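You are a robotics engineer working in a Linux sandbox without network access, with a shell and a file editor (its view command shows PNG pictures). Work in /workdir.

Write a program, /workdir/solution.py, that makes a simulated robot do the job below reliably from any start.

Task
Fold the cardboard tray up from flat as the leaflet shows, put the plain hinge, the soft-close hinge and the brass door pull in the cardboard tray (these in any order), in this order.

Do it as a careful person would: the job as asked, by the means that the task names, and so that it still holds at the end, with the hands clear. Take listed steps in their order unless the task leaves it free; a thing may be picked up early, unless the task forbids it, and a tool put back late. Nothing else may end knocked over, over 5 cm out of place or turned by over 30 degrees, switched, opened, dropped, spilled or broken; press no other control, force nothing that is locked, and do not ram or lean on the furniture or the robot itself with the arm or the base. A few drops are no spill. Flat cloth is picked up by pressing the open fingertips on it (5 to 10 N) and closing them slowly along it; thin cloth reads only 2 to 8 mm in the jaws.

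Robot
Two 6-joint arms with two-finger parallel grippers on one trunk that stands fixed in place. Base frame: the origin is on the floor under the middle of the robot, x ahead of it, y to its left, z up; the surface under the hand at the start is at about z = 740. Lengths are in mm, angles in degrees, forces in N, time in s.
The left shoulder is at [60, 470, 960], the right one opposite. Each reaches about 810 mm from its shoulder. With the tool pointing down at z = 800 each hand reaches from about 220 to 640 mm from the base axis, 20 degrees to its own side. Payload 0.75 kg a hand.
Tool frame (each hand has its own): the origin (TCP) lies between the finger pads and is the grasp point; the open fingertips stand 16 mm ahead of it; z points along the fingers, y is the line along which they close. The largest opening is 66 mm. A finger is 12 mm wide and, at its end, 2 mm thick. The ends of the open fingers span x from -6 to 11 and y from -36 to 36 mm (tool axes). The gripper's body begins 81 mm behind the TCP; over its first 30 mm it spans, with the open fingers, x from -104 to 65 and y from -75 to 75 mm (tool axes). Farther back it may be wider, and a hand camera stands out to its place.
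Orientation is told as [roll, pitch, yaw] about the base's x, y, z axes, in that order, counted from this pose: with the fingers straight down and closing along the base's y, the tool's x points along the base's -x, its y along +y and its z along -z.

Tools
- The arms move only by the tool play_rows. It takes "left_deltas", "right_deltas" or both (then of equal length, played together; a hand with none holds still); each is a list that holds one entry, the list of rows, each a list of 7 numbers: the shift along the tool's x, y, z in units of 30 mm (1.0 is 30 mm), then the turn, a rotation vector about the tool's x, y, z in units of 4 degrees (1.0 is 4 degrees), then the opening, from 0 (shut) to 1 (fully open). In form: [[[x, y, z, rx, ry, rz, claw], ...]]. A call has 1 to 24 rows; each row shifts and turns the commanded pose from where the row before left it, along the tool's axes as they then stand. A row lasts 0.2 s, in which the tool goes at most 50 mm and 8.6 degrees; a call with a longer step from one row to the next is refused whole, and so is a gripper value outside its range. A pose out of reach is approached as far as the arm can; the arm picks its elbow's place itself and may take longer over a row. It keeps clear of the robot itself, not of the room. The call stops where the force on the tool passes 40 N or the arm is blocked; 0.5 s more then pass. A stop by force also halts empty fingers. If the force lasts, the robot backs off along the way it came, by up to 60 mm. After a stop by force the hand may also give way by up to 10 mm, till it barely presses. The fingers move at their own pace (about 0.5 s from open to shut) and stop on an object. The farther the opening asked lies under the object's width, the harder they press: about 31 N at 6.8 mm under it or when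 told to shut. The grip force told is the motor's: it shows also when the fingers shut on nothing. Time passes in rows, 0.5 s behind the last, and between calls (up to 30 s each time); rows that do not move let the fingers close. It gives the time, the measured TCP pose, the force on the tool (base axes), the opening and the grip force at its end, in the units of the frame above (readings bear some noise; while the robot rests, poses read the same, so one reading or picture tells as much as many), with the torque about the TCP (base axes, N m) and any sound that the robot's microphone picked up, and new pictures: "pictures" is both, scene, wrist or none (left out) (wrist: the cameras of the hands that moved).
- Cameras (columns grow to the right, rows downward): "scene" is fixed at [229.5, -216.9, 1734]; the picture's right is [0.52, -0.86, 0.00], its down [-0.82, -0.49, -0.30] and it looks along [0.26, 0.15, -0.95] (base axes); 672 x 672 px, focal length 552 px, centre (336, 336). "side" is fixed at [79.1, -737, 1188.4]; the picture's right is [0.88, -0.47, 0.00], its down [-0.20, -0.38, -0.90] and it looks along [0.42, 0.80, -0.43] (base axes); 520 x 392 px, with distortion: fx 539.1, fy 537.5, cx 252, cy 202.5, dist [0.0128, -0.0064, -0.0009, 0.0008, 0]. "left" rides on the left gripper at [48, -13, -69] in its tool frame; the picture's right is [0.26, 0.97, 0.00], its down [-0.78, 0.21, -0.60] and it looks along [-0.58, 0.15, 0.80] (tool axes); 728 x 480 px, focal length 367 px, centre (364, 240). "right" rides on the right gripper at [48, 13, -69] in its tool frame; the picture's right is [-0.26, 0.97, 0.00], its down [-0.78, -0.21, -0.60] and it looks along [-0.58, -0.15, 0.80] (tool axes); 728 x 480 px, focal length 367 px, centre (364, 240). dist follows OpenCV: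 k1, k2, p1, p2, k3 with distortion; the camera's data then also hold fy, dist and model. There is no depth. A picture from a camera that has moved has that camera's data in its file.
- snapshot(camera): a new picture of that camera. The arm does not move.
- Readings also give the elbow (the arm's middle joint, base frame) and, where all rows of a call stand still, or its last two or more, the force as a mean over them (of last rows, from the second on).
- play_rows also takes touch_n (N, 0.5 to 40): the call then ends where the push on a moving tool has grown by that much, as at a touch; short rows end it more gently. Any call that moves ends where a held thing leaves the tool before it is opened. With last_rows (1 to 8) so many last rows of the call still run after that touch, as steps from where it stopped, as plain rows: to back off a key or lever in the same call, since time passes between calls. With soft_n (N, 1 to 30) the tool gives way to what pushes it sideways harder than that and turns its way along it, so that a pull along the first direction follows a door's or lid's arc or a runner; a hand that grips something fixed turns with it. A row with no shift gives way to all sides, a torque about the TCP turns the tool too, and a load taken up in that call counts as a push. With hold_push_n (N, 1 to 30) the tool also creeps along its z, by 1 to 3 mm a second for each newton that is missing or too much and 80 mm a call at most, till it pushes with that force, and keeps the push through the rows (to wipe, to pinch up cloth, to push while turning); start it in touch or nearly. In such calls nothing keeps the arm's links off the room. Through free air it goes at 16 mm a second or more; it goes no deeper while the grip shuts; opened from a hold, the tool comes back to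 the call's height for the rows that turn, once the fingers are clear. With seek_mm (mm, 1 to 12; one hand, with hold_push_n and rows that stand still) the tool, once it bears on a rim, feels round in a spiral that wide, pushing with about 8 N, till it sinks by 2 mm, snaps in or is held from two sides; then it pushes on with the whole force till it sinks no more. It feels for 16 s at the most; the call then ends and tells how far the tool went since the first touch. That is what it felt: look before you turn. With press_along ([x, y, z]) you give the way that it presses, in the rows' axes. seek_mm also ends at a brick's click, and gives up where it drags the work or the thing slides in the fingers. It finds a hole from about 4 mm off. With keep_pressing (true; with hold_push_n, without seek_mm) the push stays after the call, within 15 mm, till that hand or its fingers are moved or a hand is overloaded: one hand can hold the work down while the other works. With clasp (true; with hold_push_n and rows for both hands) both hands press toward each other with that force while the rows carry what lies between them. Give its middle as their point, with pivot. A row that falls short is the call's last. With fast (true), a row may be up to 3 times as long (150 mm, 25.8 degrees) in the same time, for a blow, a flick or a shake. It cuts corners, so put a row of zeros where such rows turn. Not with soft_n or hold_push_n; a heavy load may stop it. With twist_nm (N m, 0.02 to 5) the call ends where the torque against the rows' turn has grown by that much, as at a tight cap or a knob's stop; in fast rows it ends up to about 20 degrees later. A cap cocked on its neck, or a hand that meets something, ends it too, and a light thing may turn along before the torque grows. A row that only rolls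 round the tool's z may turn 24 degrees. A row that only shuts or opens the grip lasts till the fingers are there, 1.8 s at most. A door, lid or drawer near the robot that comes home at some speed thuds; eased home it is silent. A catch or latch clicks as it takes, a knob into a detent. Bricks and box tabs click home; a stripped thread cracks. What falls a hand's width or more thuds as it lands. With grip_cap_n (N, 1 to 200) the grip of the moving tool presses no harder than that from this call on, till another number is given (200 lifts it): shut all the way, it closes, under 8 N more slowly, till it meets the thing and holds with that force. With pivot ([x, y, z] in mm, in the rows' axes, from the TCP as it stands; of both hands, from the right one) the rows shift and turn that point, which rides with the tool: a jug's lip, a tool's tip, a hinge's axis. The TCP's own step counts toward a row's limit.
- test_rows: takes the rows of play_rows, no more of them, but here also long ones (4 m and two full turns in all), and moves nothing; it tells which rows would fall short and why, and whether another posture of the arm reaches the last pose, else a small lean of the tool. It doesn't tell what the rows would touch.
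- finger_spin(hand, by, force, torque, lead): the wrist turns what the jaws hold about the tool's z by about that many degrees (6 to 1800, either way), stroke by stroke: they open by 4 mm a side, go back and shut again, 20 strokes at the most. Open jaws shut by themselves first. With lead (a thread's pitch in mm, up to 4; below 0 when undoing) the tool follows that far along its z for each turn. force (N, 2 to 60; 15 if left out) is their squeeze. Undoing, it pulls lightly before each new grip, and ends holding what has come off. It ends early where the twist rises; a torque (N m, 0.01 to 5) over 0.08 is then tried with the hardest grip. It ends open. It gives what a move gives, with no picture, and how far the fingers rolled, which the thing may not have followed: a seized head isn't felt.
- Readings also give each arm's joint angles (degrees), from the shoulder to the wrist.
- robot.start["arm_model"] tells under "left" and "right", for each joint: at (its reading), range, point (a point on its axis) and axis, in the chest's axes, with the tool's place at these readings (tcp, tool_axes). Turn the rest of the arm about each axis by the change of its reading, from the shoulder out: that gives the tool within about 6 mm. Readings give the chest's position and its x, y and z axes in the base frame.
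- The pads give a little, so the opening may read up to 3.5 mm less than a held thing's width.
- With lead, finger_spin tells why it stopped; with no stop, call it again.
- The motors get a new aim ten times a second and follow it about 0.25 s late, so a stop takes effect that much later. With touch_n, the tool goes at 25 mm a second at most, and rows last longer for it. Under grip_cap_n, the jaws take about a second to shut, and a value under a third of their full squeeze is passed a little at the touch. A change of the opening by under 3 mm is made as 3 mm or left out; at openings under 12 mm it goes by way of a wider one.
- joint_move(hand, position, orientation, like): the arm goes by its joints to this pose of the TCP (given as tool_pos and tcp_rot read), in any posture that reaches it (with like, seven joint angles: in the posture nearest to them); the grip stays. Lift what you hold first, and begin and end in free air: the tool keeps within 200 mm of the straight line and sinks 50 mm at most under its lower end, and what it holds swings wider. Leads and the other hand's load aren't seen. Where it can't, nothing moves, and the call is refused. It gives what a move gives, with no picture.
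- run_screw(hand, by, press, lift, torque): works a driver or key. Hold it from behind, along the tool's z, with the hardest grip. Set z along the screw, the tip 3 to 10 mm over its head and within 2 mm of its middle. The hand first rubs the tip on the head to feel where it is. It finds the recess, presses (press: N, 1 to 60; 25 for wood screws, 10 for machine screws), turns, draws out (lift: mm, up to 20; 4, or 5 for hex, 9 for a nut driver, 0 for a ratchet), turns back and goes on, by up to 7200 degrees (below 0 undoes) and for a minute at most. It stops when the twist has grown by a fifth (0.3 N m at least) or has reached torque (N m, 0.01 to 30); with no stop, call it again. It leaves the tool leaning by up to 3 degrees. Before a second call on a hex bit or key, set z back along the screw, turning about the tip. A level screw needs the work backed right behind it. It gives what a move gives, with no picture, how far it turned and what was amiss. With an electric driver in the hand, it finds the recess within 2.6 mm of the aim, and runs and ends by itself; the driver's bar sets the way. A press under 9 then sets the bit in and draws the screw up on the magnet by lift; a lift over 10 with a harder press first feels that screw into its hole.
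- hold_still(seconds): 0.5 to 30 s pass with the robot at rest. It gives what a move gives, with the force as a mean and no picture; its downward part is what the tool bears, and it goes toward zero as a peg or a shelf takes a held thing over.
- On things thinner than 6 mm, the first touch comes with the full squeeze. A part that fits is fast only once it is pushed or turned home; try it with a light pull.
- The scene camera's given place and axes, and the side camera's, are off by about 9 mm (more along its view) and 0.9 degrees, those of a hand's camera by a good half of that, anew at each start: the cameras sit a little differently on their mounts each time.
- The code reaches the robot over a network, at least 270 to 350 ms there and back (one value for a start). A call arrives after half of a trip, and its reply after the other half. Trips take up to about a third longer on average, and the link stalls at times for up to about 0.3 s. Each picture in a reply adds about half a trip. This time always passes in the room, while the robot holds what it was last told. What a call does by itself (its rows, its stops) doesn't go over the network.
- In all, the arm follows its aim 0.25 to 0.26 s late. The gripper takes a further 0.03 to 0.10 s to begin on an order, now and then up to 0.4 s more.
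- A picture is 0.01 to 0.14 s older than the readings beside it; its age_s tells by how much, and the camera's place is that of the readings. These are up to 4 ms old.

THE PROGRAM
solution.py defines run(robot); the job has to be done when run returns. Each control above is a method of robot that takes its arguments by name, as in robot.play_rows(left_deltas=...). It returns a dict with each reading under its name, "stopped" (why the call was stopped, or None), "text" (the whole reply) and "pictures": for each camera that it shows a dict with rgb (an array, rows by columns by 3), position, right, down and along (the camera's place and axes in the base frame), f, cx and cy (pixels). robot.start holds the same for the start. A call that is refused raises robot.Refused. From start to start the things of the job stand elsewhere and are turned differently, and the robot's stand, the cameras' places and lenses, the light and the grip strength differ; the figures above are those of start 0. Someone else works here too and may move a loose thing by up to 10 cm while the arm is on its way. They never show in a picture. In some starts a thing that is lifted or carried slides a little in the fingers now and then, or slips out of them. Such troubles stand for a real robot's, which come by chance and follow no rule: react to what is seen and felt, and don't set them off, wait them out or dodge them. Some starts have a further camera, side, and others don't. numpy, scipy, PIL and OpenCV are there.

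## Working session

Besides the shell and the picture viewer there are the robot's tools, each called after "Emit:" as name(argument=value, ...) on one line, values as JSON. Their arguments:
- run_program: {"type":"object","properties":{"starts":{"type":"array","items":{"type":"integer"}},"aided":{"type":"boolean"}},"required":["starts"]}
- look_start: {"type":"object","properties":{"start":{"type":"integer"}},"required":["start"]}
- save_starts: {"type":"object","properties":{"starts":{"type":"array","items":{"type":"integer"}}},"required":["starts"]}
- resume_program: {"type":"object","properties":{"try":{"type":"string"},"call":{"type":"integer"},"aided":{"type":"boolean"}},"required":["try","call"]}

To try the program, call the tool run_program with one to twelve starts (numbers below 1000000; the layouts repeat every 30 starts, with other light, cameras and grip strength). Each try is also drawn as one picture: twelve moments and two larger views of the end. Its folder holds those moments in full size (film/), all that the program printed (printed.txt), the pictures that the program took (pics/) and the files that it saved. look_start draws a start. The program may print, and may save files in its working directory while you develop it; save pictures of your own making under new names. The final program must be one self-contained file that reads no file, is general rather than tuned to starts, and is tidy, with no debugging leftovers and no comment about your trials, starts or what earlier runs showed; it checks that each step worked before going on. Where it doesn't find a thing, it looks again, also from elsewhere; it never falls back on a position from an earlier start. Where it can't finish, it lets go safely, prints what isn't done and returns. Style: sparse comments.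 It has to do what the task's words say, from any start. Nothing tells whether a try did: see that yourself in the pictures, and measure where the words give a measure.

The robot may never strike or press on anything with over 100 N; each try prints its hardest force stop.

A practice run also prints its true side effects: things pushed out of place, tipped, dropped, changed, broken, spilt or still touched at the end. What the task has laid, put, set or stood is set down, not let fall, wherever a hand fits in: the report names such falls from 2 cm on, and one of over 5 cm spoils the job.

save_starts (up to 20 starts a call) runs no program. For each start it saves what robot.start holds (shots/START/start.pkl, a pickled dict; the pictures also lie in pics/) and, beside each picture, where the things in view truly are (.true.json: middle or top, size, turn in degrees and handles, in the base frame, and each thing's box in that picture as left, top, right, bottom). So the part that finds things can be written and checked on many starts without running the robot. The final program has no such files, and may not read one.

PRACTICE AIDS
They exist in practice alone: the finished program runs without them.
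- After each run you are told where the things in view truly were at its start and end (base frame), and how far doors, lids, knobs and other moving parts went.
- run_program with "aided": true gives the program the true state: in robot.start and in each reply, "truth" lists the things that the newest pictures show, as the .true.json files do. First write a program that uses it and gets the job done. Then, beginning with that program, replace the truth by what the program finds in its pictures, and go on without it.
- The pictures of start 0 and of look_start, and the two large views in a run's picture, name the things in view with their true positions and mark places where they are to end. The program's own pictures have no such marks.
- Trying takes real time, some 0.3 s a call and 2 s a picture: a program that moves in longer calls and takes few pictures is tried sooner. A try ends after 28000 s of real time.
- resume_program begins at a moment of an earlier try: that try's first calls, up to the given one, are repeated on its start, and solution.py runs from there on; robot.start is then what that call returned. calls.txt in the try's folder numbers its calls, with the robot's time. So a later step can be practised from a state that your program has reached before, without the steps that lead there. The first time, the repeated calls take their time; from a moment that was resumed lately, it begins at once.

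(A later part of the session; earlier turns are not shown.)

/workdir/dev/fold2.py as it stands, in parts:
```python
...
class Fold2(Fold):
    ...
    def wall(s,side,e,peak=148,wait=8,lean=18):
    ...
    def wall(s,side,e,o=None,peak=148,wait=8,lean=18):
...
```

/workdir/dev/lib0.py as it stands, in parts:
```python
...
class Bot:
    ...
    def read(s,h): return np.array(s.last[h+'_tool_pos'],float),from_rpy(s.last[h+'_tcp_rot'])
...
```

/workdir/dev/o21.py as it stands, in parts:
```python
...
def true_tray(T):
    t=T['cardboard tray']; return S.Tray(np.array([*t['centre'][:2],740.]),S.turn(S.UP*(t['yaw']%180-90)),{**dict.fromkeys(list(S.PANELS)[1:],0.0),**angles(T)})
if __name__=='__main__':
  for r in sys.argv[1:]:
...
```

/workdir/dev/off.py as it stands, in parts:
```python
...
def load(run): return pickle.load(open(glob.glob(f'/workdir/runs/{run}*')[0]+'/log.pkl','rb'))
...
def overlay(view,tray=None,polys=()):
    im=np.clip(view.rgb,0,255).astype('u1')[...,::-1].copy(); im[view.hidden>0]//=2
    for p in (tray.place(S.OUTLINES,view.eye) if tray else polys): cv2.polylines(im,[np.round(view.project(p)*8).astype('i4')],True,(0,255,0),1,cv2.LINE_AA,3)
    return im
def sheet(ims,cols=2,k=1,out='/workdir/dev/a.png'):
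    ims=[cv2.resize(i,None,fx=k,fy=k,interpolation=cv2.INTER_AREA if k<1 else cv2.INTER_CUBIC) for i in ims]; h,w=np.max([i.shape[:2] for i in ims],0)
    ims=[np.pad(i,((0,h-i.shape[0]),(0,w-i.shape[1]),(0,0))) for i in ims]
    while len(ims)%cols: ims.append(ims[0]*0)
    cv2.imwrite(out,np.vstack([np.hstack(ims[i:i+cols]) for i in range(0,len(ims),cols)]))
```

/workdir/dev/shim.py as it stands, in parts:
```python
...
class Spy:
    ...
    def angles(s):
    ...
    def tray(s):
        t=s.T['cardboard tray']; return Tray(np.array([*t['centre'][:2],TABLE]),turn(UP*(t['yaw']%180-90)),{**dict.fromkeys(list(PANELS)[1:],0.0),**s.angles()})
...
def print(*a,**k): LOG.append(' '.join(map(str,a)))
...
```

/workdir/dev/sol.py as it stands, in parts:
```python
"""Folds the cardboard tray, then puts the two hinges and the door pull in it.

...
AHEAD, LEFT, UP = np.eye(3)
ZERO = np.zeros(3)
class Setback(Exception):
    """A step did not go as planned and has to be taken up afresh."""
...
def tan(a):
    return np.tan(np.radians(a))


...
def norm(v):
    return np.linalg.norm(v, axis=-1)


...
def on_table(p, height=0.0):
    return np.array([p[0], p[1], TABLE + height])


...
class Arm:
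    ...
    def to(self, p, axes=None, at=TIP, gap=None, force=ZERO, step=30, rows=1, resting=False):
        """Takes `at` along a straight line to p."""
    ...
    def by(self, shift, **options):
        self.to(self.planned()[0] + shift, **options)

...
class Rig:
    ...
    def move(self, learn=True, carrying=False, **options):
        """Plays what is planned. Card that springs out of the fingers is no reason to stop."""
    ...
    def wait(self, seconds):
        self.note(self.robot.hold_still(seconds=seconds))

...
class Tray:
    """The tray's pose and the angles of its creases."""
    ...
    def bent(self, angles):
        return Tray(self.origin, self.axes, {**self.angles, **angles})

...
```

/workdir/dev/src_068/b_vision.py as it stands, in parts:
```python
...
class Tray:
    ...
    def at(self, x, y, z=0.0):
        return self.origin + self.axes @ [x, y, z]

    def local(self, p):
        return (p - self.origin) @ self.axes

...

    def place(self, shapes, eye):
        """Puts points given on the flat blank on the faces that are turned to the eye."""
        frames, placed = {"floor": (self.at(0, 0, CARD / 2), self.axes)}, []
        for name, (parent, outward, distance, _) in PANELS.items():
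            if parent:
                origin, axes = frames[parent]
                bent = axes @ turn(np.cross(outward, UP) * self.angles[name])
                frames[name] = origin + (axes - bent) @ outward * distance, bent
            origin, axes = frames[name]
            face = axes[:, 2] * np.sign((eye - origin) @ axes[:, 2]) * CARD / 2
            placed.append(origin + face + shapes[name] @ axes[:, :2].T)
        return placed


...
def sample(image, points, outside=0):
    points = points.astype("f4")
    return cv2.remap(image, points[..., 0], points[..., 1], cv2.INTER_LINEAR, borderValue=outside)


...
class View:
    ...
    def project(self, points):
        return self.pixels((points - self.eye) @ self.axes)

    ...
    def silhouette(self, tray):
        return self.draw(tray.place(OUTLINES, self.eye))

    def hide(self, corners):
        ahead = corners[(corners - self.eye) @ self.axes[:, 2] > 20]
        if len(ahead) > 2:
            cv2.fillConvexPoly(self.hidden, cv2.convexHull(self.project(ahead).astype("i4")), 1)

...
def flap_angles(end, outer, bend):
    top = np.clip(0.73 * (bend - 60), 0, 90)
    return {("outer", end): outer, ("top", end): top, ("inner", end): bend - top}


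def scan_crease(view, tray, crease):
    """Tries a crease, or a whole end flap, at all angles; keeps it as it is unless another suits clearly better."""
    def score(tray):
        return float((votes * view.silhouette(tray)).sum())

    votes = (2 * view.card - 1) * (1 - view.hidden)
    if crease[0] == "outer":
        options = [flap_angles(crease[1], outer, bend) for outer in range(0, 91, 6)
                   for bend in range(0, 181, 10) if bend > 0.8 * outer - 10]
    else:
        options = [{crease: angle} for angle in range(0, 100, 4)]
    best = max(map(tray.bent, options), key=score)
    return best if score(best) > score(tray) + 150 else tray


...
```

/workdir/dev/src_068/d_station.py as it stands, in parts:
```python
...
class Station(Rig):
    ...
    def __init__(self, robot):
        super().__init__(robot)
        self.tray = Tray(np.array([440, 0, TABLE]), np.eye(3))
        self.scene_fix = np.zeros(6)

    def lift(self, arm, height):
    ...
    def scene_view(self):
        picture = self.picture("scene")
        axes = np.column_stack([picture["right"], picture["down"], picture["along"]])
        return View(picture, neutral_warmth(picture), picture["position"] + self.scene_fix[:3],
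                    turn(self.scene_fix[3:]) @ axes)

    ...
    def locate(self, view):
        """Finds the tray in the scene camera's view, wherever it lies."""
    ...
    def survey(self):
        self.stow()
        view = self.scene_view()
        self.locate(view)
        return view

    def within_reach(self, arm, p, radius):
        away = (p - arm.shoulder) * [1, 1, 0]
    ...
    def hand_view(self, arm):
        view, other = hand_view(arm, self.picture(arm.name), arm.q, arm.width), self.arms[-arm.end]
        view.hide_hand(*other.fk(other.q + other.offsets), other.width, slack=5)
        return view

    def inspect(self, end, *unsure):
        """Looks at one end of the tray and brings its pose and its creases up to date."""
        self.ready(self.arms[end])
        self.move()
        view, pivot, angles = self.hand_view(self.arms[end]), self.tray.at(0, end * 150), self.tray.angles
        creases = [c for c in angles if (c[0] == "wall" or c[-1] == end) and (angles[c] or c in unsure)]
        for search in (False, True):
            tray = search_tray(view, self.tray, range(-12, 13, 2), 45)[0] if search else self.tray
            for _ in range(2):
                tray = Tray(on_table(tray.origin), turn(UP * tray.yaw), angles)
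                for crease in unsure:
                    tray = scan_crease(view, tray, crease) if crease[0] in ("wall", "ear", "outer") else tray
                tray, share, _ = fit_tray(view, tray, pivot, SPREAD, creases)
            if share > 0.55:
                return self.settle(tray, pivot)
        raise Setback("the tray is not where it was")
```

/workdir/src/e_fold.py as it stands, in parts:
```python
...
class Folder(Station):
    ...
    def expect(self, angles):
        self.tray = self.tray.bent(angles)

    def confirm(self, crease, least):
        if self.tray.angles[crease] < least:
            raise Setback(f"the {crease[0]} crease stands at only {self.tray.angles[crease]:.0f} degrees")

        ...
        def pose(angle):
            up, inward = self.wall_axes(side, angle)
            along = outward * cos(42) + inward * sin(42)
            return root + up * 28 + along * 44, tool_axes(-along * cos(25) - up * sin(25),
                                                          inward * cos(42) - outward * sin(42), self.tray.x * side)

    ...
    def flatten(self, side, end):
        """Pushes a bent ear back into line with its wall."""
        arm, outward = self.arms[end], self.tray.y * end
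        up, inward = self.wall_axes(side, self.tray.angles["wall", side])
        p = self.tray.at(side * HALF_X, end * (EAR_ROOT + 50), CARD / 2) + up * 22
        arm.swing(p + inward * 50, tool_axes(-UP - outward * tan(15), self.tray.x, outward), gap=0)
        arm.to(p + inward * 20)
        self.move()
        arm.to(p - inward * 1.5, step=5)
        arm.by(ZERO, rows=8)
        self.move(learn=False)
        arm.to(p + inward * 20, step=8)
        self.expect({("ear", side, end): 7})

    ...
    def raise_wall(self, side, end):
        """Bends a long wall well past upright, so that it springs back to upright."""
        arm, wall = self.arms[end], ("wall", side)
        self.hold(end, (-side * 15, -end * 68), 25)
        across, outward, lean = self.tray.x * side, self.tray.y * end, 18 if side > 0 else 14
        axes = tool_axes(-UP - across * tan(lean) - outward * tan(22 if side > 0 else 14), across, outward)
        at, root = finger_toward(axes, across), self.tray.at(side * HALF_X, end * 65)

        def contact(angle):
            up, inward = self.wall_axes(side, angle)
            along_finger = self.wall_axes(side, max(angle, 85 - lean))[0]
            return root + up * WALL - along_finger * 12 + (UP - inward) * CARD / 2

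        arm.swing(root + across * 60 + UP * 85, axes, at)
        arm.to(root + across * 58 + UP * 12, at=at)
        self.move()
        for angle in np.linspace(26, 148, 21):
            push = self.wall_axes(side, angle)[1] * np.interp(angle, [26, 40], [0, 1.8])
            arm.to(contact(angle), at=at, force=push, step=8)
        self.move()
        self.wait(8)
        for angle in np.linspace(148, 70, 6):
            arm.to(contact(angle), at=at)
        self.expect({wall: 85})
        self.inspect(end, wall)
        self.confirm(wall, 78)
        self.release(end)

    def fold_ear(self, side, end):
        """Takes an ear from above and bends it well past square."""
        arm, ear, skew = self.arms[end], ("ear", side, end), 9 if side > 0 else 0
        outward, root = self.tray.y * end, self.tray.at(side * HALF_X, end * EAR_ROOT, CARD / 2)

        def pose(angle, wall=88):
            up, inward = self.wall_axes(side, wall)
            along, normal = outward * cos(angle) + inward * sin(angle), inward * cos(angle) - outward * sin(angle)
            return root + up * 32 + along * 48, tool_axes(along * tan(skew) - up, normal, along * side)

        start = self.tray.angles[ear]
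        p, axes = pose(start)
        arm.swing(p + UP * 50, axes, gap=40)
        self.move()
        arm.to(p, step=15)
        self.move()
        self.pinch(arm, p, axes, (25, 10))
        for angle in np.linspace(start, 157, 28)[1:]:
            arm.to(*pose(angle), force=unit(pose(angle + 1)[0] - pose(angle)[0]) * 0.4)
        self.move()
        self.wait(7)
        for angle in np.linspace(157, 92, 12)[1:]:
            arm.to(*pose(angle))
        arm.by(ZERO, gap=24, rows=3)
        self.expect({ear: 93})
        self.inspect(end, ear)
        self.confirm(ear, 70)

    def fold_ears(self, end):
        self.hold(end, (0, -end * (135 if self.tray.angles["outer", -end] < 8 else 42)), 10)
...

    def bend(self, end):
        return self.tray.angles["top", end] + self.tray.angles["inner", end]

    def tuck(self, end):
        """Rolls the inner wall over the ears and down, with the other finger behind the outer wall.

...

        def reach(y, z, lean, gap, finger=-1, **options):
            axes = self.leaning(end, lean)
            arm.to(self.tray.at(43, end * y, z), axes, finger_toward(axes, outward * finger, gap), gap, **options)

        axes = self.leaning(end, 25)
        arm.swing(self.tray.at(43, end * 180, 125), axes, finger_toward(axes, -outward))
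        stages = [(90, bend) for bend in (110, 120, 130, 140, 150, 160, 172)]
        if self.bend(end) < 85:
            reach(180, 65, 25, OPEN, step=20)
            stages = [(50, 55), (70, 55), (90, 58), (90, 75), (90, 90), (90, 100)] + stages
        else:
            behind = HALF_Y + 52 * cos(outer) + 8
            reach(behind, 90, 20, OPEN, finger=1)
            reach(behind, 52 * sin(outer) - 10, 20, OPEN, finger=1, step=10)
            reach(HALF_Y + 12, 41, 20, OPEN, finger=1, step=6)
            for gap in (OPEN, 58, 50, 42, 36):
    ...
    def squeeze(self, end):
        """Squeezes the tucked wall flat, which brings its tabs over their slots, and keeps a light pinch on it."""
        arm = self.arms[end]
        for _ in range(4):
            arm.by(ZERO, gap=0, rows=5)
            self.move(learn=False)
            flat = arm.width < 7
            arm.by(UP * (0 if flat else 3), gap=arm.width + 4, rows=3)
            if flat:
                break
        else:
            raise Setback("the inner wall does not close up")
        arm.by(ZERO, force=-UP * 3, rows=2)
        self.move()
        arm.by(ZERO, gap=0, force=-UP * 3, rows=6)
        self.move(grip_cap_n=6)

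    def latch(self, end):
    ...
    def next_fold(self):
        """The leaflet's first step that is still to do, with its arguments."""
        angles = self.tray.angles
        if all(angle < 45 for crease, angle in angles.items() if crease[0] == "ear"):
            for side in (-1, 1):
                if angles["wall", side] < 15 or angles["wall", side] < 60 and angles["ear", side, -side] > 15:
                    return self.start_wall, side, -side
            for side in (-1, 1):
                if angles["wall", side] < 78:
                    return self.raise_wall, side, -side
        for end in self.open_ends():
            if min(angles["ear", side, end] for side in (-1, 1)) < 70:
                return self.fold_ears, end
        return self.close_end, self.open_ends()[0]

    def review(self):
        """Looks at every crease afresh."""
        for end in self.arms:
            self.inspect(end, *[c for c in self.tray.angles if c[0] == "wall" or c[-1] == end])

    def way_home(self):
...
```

View /workdir/dev/a.png

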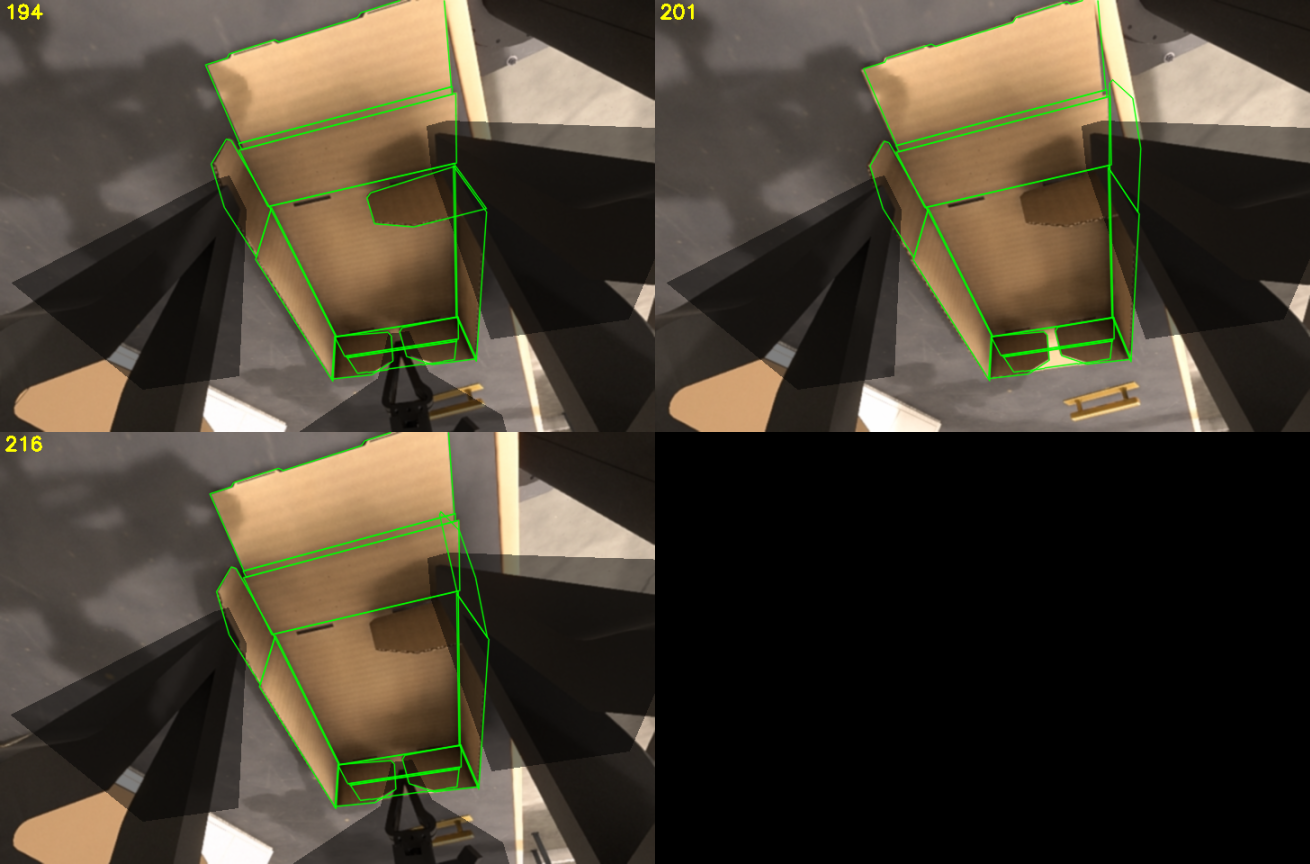

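```bash
cd /workdir && cp -r src dev/src_071 && python3 - <<'E'
import re
def sub(f,a,b,n=1):
    s=open(f).read(); assert s.count(a)>=1,(f,a); open(f,'w').write(s.replace(a,b) if n==0 else s.replace(a,b,n))
f='src/e_fold.py'
sub(f,'''            flat = arm.width < 7
            arm.by(UP * (0 if flat else 3), gap=arm.width + 4, rows=3)
            if flat:
                break
        else:
            raise Setback("the inner wall does not close up")
        arm.by(ZERO, force=-UP * 3, rows=2)
        self.move()
        arm.by(ZERO, gap=0, force=-UP * 3, rows=6)
        self.move(grip_cap_n=6)
''','''            if arm.width < 7:
                arm.by(ZERO, force=-UP * 3, rows=5)
                return self.move(grip_cap_n=6)
            arm.by(UP * 3, gap=arm.width + 4, rows=3)
        raise Setback("the inner wall does not close up")
''')
sub(f,'''        self.wait(7)
        for angle in np.linspace(157, 92, 12)[1:]:
            arm.to(*pose(angle))
        arm.by(ZERO, gap=24, rows=3)
        self.expect({ear: 93})
        self.inspect(end, ear)
        self.confirm(ear, 70)
''','''        self.wait(7)
        if arm.width < 0.3:
            raise Setback("the ear slipped out of the fingers")
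        for angle in np.linspace(157, 92, 12)[1:]:
            arm.to(*pose(angle))
        arm.by(ZERO, gap=24, rows=3)
        self.expect({ear: 93})
        self.inspect(end)
''')
sub(f,'self.confirm(wall, 78)','self.confirm(wall, 68)')
sub(f,'if angles["wall", side] < 78:','if angles["wall", side] < 68:')
sub(f,'''        """Looks at every crease afresh."""
        for end in self.arms:
            self.inspect(end, *[c for c in self.tray.angles if c[0] == "wall" or c[-1] == end])
''','''        """Looks at the creases afresh; a folded ear has no outline of its own to go by."""
        for end in self.arms:
            self.inspect(end, *[c for c, angle in self.tray.angles.items()
                                if c[0] == "wall" or c[-1] == end and (c[0] != "ear" or angle < 70)])
''')
f='src/b_vision.py'
sub(f,'''        options = [flap_angles(crease[1], outer, bend) for outer in range(0, 91, 6)
                   for bend in range(0, 181, 10) if bend > 0.8 * outer - 10]
''','''        kept = min(tray.bend(crease[1]), 100) - 25
        options = [flap_angles(crease[1], outer, bend) for outer in range(0, 91, 6)
                   for bend in range(0, 181, 10) if bend > max(0.8 * outer - 10, kept)]
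''')
sub(f,'''    def place(self, shapes, eye):''','''    def bend(self, end):
        """How far an end's inner wall is bent over from its outer wall."""
        return self.angles["top", end] + self.angles["inner", end]

    def place(self, shapes, eye):''')
s=open(f).read()
s+='''

def find_edging(view, tray):
    """Points round the table's front edging, which is coloured like card."""
    card = view.card * (1 - view.silhouette(tray))
    xs, ys = np.arange(170, 340.0)[:, None, None], np.arange(-420, 421, 6.0)[:, None]
    plans = [on_table(ZERO) + xs * AHEAD + ys * (LEFT + AHEAD * tan(yaw)) for yaw in np.arange(-3, 3.1, 0.5)]
    profile, plan = max(((sample(card, view.project(plan)).mean(1), plan) for plan in plans), key=lambda f: norm(f[0]))
    band = plan[(profile > max(0.15, profile.max() / 2)) & (np.abs(xs.ravel() - xs.flat[profile.argmax()]) < 20)]
    return np.vstack([band - AHEAD * 5, band + AHEAD * 5]).reshape(-1, 3)
'''
open(f,'w').write(s)
f='src/e_fold.py'
sub(f,'''    def bend(self, end):
        return self.tray.angles["top", end] + self.tray.angles["inner", end]

''','')
sub(f,'self.bend(end)','self.tray.bend(end)',0)
f='src/d_station.py'
sub(f,'''        self.scene_fix = np.zeros(6)
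''','''        self.scene_fix, self.edging = np.zeros(6), np.zeros((0, 3))
''')
sub(f,'''        self.locate(view)
        return view
''','''        self.locate(view)
        self.edging = find_edging(view, self.tray)
        return view
''')
sub(f,'''        view, pivot, angles = self.hand_view(self.arms[end]), self.tray.at(0, end * 150), self.tray.angles
''','''        view, pivot, angles = self.hand_view(self.arms[end]), self.tray.at(0, end * 150), self.tray.angles
        view.hide(self.edging)
''')
E
cd dev; python3 build.py; cat > o28.py <<'E'
"""Replays all inspections of some runs with and without the edging mask."""
import sys; from off import *; from o21 import true_tray
from multiprocessing import Pool
def sh(k): return k[0][0]+''.join('-+'[v>0] for v in k[1:])
def one(r):
    out=[]; edging=np.zeros((0,3)); errs=[]
    for l in load(r):
        if l['n']>330: break
        if 'cardboard tray' not in l['T']: continue
        t=true_tray(l['T'])
        if l['cam']=='scene':
            if l['tag']=='stock' : j=job(l); edging=S.find_edging(j.scene_view(),t)
            continue
        if not(isinstance(l['tag'],tuple) and l['tag'][0] in(1,-1)): continue
        end,u=l['tag']; res=[]
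        for e in (np.zeros((0,3)),edging):
            j=job(l); j.edging=e
            try: j.inspect(end,*u); ok=1
            except S.Setback: ok=0
            A=j.tray.angles; d={sh(k):round(A[k]-t.angles[k]) for k in A if (k[0]=='wall' or k[-1]==end) and k[0] not in('top','inner') and abs(A[k]-t.angles[k])>(8 if k[0]!='ear' else 16)}
            b=j.tray.bend(end)-t.bend(end)
            if abs(b)>15: d['bend']=round(b)
            res.append((ok,j.tray.local(t.at(0,end*150))[:2]-[0,end*150],d))
        errs.append([np.abs(x[1]) for x in res])
        if res[0][0]!=res[1][0] or res[0][2].keys()!=res[1][2].keys() or np.abs(res[0][1]-res[1][1]).max()>1.5: out.append(f"{r} {l['n']} {end} {[sh(k) for k in u]} {res[0]} | {res[1]}".replace('array',''))
    return '\n'.join(out+[f"{r} edging x {edging[:,0].min():.0f}..{edging[:,0].max():.0f} mean err {np.mean(errs,0).ravel()}" if len(edging) else f'{r} no edging'])
if __name__=='__main__':
    for o in Pool(4).imap(one,sys.argv[1:]): print(o)
E
nproc; time python3 o28.py 068_start136 068_start128 068_start131 068_start141 068_start144 068_start121 068_start120 068_start146 2>&1 | cut -c1-220
```

```text
2
068_start136 194 -1 ['e--'] (1, ([-3.9, -0.8]), {'e--': -94}) | (1, ([-3.8, -0.7]), {})
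068_start136 225 1 ['w-', 'w+', 'e-+', 'e++', 'o+', 't+', 'i+'] (1, ([-0.8, -0.1]), {'w-': -10}) | (1, ([-0.8, -0.1]), {})
068_start136 edging x 273..302 mean err [2.9 0.5 2.9 0.5]
068_start128 145 1 ['w-', 'w+', 'e-+', 'e++', 'o+', 't+', 'i+'] (1, ([-5.6,  1.5]), {}) | (1, ([-5.6,  1.6]), {'w-': -17})
068_start128 edging x 227..252 mean err [4.3 1.4 4.3 1.4]
068_start131 edging x 219..252 mean err [1.7 3.5 1.7 3.5]
068_start141 142 1 ['w-'] (1, ([ 1. , -0.4]), {}) | (1, ([ 1. , -0.4]), {'w-': -11})
068_start141 edging x 271..296 mean err [1.2 0.4 1.2 0.4]
068_start144 edging x 269..297 mean err [0.9 1.7 0.9 1.7]
068_start121 150 1 ['w-'] (1, ([-4.1, -4.1]), {}) | (1, ([-4.1, -4.1]), {'w-': -20})
068_start121 edging x 228..253 mean err [4.7 4.3 4.7 4.3]
068_start120 edging x 218..243 mean err [5.1 1.2 5.1 1.2]
068_start146 edging x 216..255 mean err [1.8 0.5 1.8 0.5]
real	1m41.417s
user	3m6.743s
sys	0m2.741s
```

```bash
cd /workdir/dev; cat > o29.py <<'E'
"""o29.py RUN:CALL ...: inspection results with the edging mask."""
import sys; from off import *; from o21 import true_tray
ims=[]
for a in sys.argv[1:]:
    r,n=a.split(':'); L=load(r); l=[l for l in L if l['n']==int(n)][0]
    s=[s for s in L if s['cam']=='scene' and s['n']<int(n)][-1]
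    j=job(l); j.edging=S.find_edging(job(s).scene_view(),S.Tray(*s['tray'])); end,u=l['tag']
    before=dict(j.tray.angles)
    try: j.inspect(end,*u)
    except S.Setback as e: print(e)
    v=j.hand_view(j.arms[end]); v.hide(j.edging); im=overlay(v,j.tray); cv2.putText(im,a,(5,20),0,0.7,(0,255,255),2); ims.append(im)
    print(a,{k:(round(before[k]),round(x)) for k,x in j.tray.angles.items() if x})
sheet(ims,2,0.9)
E
python3 o29.py 068_start128:140 068_start128:145 068_start121:150 068_start141:142
```

```text
068_start128:140 {('wall', -1): (85, 71), ('wall', 1): (21, 20), ('ear', 1, -1): (7, 7), ('ear', -1, 1): (6, 5)}
068_start128:145 {('wall', -1): (71, 71), ('wall', 1): (20, 21), ('ear', 1, -1): (7, 7), ('ear', -1, 1): (6, 6), ('ear', 1, 1): (0, -2), ('outer', 1): (0, 0), ('top', 1): (0, 0), ('inner', 1): (0, 0)}
068_start121:150 {('wall', -1): (85, 67), ('wall', 1): (20, 20), ('ear', 1, -1): (7, 7), ('ear', -1, 1): (7, 6)}
068_start141:142 {('wall', -1): (85, 76), ('wall', 1): (20, 20), ('ear', 1, -1): (6, 6), ('ear', -1, 1): (7, 2)}
```

View /workdir/dev/a.png

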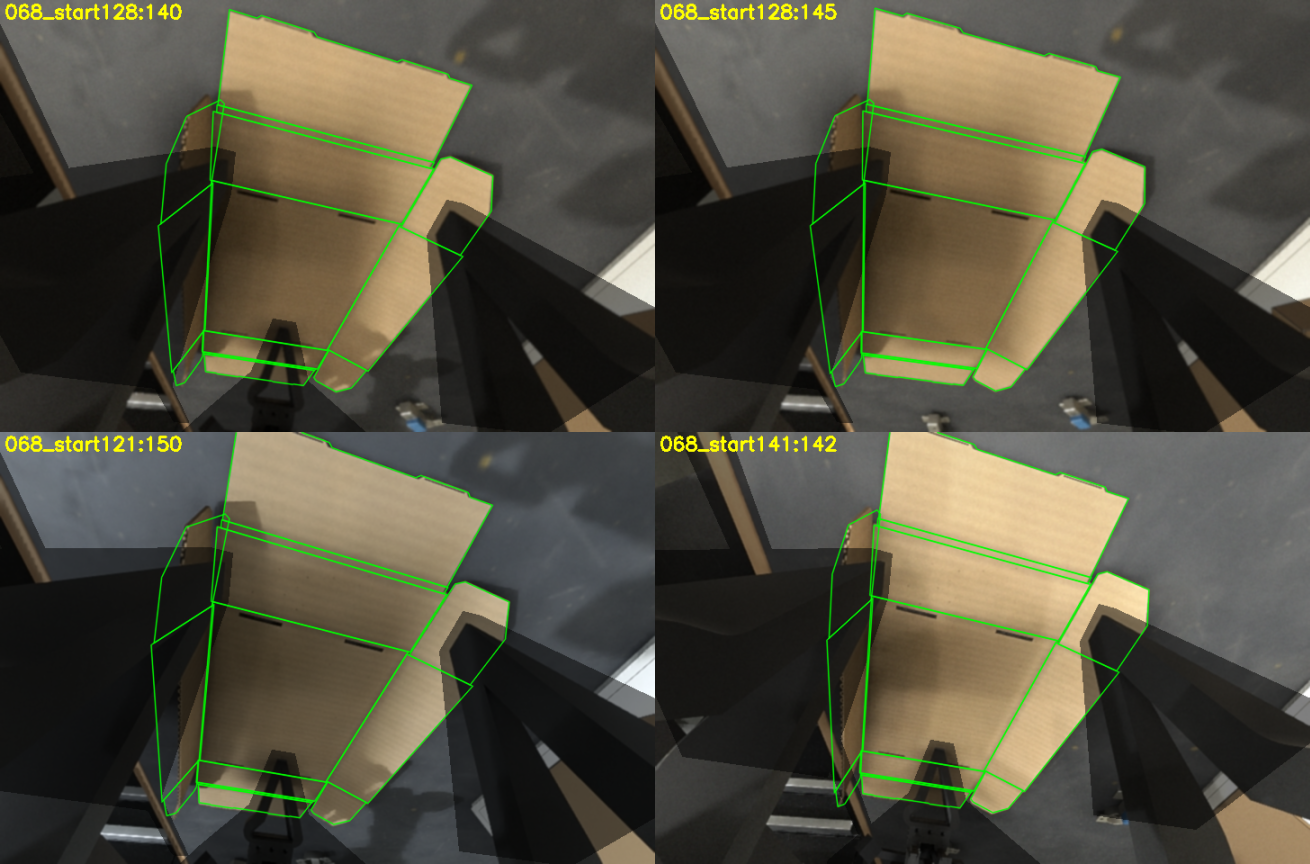

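```bash
cd /workdir/dev; cat > o30.py <<'E'
import sys; from off import *; from o21 import true_tray
def sh(k): return k[0][0]+''.join('-+'[v>0] for v in k[1:])
for r in sys.argv[1:]:
    L=load(r)
    for l in L:
        if l['n']>200: break
        if not(isinstance(l['tag'],tuple) and l['tag'][0] in(1,-1)): continue
        end,u=l['tag']
        if not any(c[0]=='wall' for c in u) or len(u)>3: continue
        t=true_tray(l['T']); j=job(l); v=j.hand_view(j.arms[end]); c=[c for c in u if c[0]=='wall'][0]
        s=[s for s in L if s['cam']=='scene' and s['n']<l['n']][-1]; v.hide(S.find_edging(job(s).scene_view(),S.Tray(*s['tray'])))
        votes=(2*v.card-1)*(1-v.hidden); tr=j.tray
        sc=lambda tr:float((votes*v.silhouette(tr)).sum()); b=sc(tr)
        e=('ear',c[1],end)
        print(r[-3:],l['n'],sh(c),f'{tr.angles[c]:.0f}/{t.angles[c]:.0f} ear {tr.angles[e]:.0f}/{t.angles[e]:.0f} other ear {t.angles["ear",c[1],-end]:.0f}',[round(sc(tr.bent({c:a}))-b) for a in (0,20,40,52,60,68,76,84,92)])
E
python3 o30.py 068_start136 068_start128 068_start131 068_start141 068_start144 068_start121 068_start120 068_start146 2>&1 | cut -c1-220
```

```text
136 93 w- 28/27 ear 20/20 other ear 0 [-335, -19, 6, -28, -89, -230, -250, -250, -556]
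136 97 w- 28/20 ear 7/7 other ear 0 [-342, 221, -506, -893, -1123, -1387, -1518, -1559, -1787]
136 123 w+ 28/28 ear 20/22 other ear 0 [-1532, 47, -110, 22, -193, -843, -1806, -3587, -5335]
136 127 w+ 27/20 ear 7/8 other ear 0 [-1516, -189, -176, -744, -1349, -2129, -3131, -4587, -6668]
136 139 w- 85/88 ear 6/-4 other ear -10 [-2077, -1835, -1370, -1079, -783, -445, -134, -7, 28]
136 151 w+ 85/85 ear 6/-2 other ear -0 [-3755, -4498, -4262, -3629, -3002, -2214, -1111, 11, -2045]
128 94 w- 28/29 ear 20/21 other ear 0 [-1753, -607, -747, -1619, -2032, -2280, -2338, -2338, -2338]
128 98 w- 30/21 ear 7/8 other ear 0 [-554, 473, -927, -2083, -2863, -3610, -4285, -4842, -5199]
128 124 w+ 28/28 ear 20/20 other ear 0 [-1726, -39, -51, -124, -528, -1192, -2290, -4217, -6068]
128 128 w+ 28/20 ear 7/7 other ear 0 [-1070, 170, -481, -813, -1373, -2207, -3192, -4557, -6697]
128 140 w- 85/88 ear 6/-2 other ear -10 [-4631, -4272, -2840, -1692, -865, -188, 267, 66, -451]
128 159 w+ 85/85 ear 6/-2 other ear -0 [-3710, -4281, -3965, -3252, -2592, -1636, -648, 199, -2305]
131 112 w- 28/28 ear 20/20 other ear 0 [-1083, 9, -557, -990, -1128, -1166, -1185, -1300, -1560]
131 116 w- 29/21 ear 7/8 other ear 0 [-252, 314, -709, -1455, -1925, -2337, -2704, -3002, -3302]
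131 142 w+ 28/27 ear 20/22 other ear 0 [-1763, -111, -68, -105, -522, -1304, -2664, -4808, -6792]
131 146 w+ 26/20 ear 7/8 other ear 0 [-1305, -20, -319, -660, -1247, -1974, -3099, -4488, -6766]
131 158 w- 85/86 ear 8/-2 other ear -6 [-4157, -3705, -2625, -1884, -1424, -893, -349, -23, -306]
131 170 w+ 85/84 ear 6/-2 other ear -0 [-3905, -4504, -4292, -3688, -3004, -2126, -1060, -44, -1952]
141 96 w- 28/28 ear 20/21 other ear 0 [-1368, -403, -335, -615, -677, -680, -680, -680, -680]
141 100 w- 28/20 ear 7/8 other ear 0 [-62, 356, -687, -1382, -1776, -2117, -2411, -2632, -2751]
141 126 w+ 28/27 ear 20/20 other ear 0 [-1495, -26, -237, -179, -468, -1521, -3195, -5246, -7021]
141 130 w+ 27/20 ear 7/7 other ear 0 [-1352, 77, -378, -778, -1397, -2102, -3180, -4660, -6859]
141 142 w- 85/87 ear 7/-2 other ear -9 [-3386, -2961, -2010, -1284, -771, -295, 114, 19, -256]
141 154 w+ 85/85 ear 6/-2 other ear -0 [-3622, -4321, -4082, -3487, -2814, -1877, -848, 142, -2238]
144 115 w- 28/28 ear 20/20 other ear 0 [-1737, -137, -50, -303, -616, -837, -905, -1159, -3109]
144 119 w- 26/21 ear 7/7 other ear 0 [-827, 96, -769, -1506, -2159, -2623, -2884, -3261, -4625]
144 145 w+ 28/27 ear 20/21 other ear 0 [-1510, -21, -168, -68, -347, -972, -2010, -3825, -5724]
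144 149 w+ 27/22 ear 7/7 other ear 0 [-1192, 52, -454, -1025, -1591, -2341, -3311, -4640, -6753]
144 161 w- 85/88 ear 6/-5 other ear -11 [-2805, -3034, -2367, -1601, -926, -251, 75, -11, 409]
144 173 w+ 85/84 ear 5/-2 other ear -0 [-3021, -3533, -3251, -2576, -1970, -1168, -348, 246, -1915]
121 104 w- 28/28 ear 20/20 other ear 0 [-1505, -394, -454, -753, -791, -791, -791, -791, -791]
121 108 w- 28/20 ear 7/7 other ear 0 [-366, 188, -802, -1660, -2159, -2610, -3009, -3332, -3499]
121 134 w+ 28/27 ear 20/20 other ear 0 [-1292, 32, -21, 86, -143, -712, -1612, -3239, -5001]
121 138 w+ 25/20 ear 7/7 other ear 0 [-1226, -22, -460, -1046, -1662, -2390, -3345, -4512, -6301]
121 150 w- 85/88 ear 7/-4 other ear -10 [-3727, -3205, -1971, -1147, -663, -268, -52, 14, -241]
121 162 w+ 85/84 ear 7/0 other ear -0 [-2861, -3422, -3082, -2449, -1792, -988, -17, 276, -1900]
120 105 w- 28/28 ear 20/20 other ear 0 [-924, -10, -408, -525, -499, -496, -497, -497, -497]
120 109 w- 28/20 ear 7/7 other ear 0 [97, 440, -664, -1268, -1647, -1958, -2245, -2459, -2542]
120 135 w+ 28/27 ear 20/20 other ear 0 [-1506, -21, -100, 52, -353, -1056, -2253, -4248, -6191]
120 139 w+ 25/20 ear 7/7 other ear 0 [-1312, 28, -361, -681, -1158, -1818, -2686, -3946, -5834]
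120 151 w- 85/88 ear 6/-5 other ear -11 [-2862, -2516, -1648, -958, -478, -4, 197, 39, -294]
120 163 w+ 85/84 ear 6/-1 other ear -0 [-2865, -3370, -3183, -2616, -2009, -1215, -185, 323, -2052]
146 71 w- 28/28 ear 20/21 other ear 0 [-1460, -444, -301, -610, -699, -707, -707, -707, -707]
146 75 w- 29/21 ear 7/8 other ear 0 [-130, 461, -675, -1320, -1694, -2015, -2306, -2497, -2572]
146 101 w+ 28/28 ear 20/21 other ear 0 [-2375, -460, 0, -293, -854, -1946, -3864, -6265, -8421]
146 105 w+ 27/20 ear 7/7 other ear 0 [-1532, 213, -508, -393, -621, -1539, -2919, -5022, -7714]
146 117 w- 85/86 ear 7/-2 other ear -1 [-3406, -2805, -1907, -1304, -846, -388, -34, 8, -311]
146 129 w+ 85/84 ear 6/-2 other ear -0 [-2288, -3374, -3405, -2781, -2177, -1183, 212, 435, -2855]
```

```bash
cd /workdir && cat > dev/ed.py <<'E'
def sub(f,a,b,n=1):
    f='/workdir/src/'+f; s=open(f).read(); assert s.count(a)>=1,(f,a); assert n==0 or s.count(a)==1,('ambiguous',f,a); open(f,'w').write(s.replace(a,b))
E
cd dev; python3 - <<'E'
from ed import sub
f='e_fold.py'
sub(f,'self.expect({("ear", side, end): 7})','self.expect({("wall", side): 20, ("ear", side, end): 7})')
sub(f,'self.expect({wall: 85})','self.expect({wall: 86, ("ear", side, end): -3, ("ear", side, -end): -3})')
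sub(f,'self.confirm(wall, 68)','self.confirm(wall, 65)')
sub(f,'if angles["wall", side] < 68:','if angles["wall", side] < 65:')
f='b_vision.py'
sub(f,'''        options = [{crease: angle} for angle in range(0, 100, 4)]
''','''        options = [{crease: angle} for angle in range(0, 100, 4)
                   if crease[0] == "ear" or abs(angle - tray.angles[crease]) > 18]
''')
E
python3 build.py shim; grep -n "expect" ../src/e_fold.py
```

```text
33:    def expect(self, angles):
132:        self.expect({("wall", side): 28, ("ear", side, end): 20})
146:        self.expect({("wall", side): 20, ("ear", side, end): 7})
188:        self.expect({wall: 86, ("ear", side, end): -3, ("ear", side, -end): -3})
219:        self.expect({ear: 93})
251:        self.expect(flap_angles(end, 50, 64))
278:        self.expect(flap_angles(end, 50, 105))
352:            self.expect(flap_angles(end, 90, 180))
```

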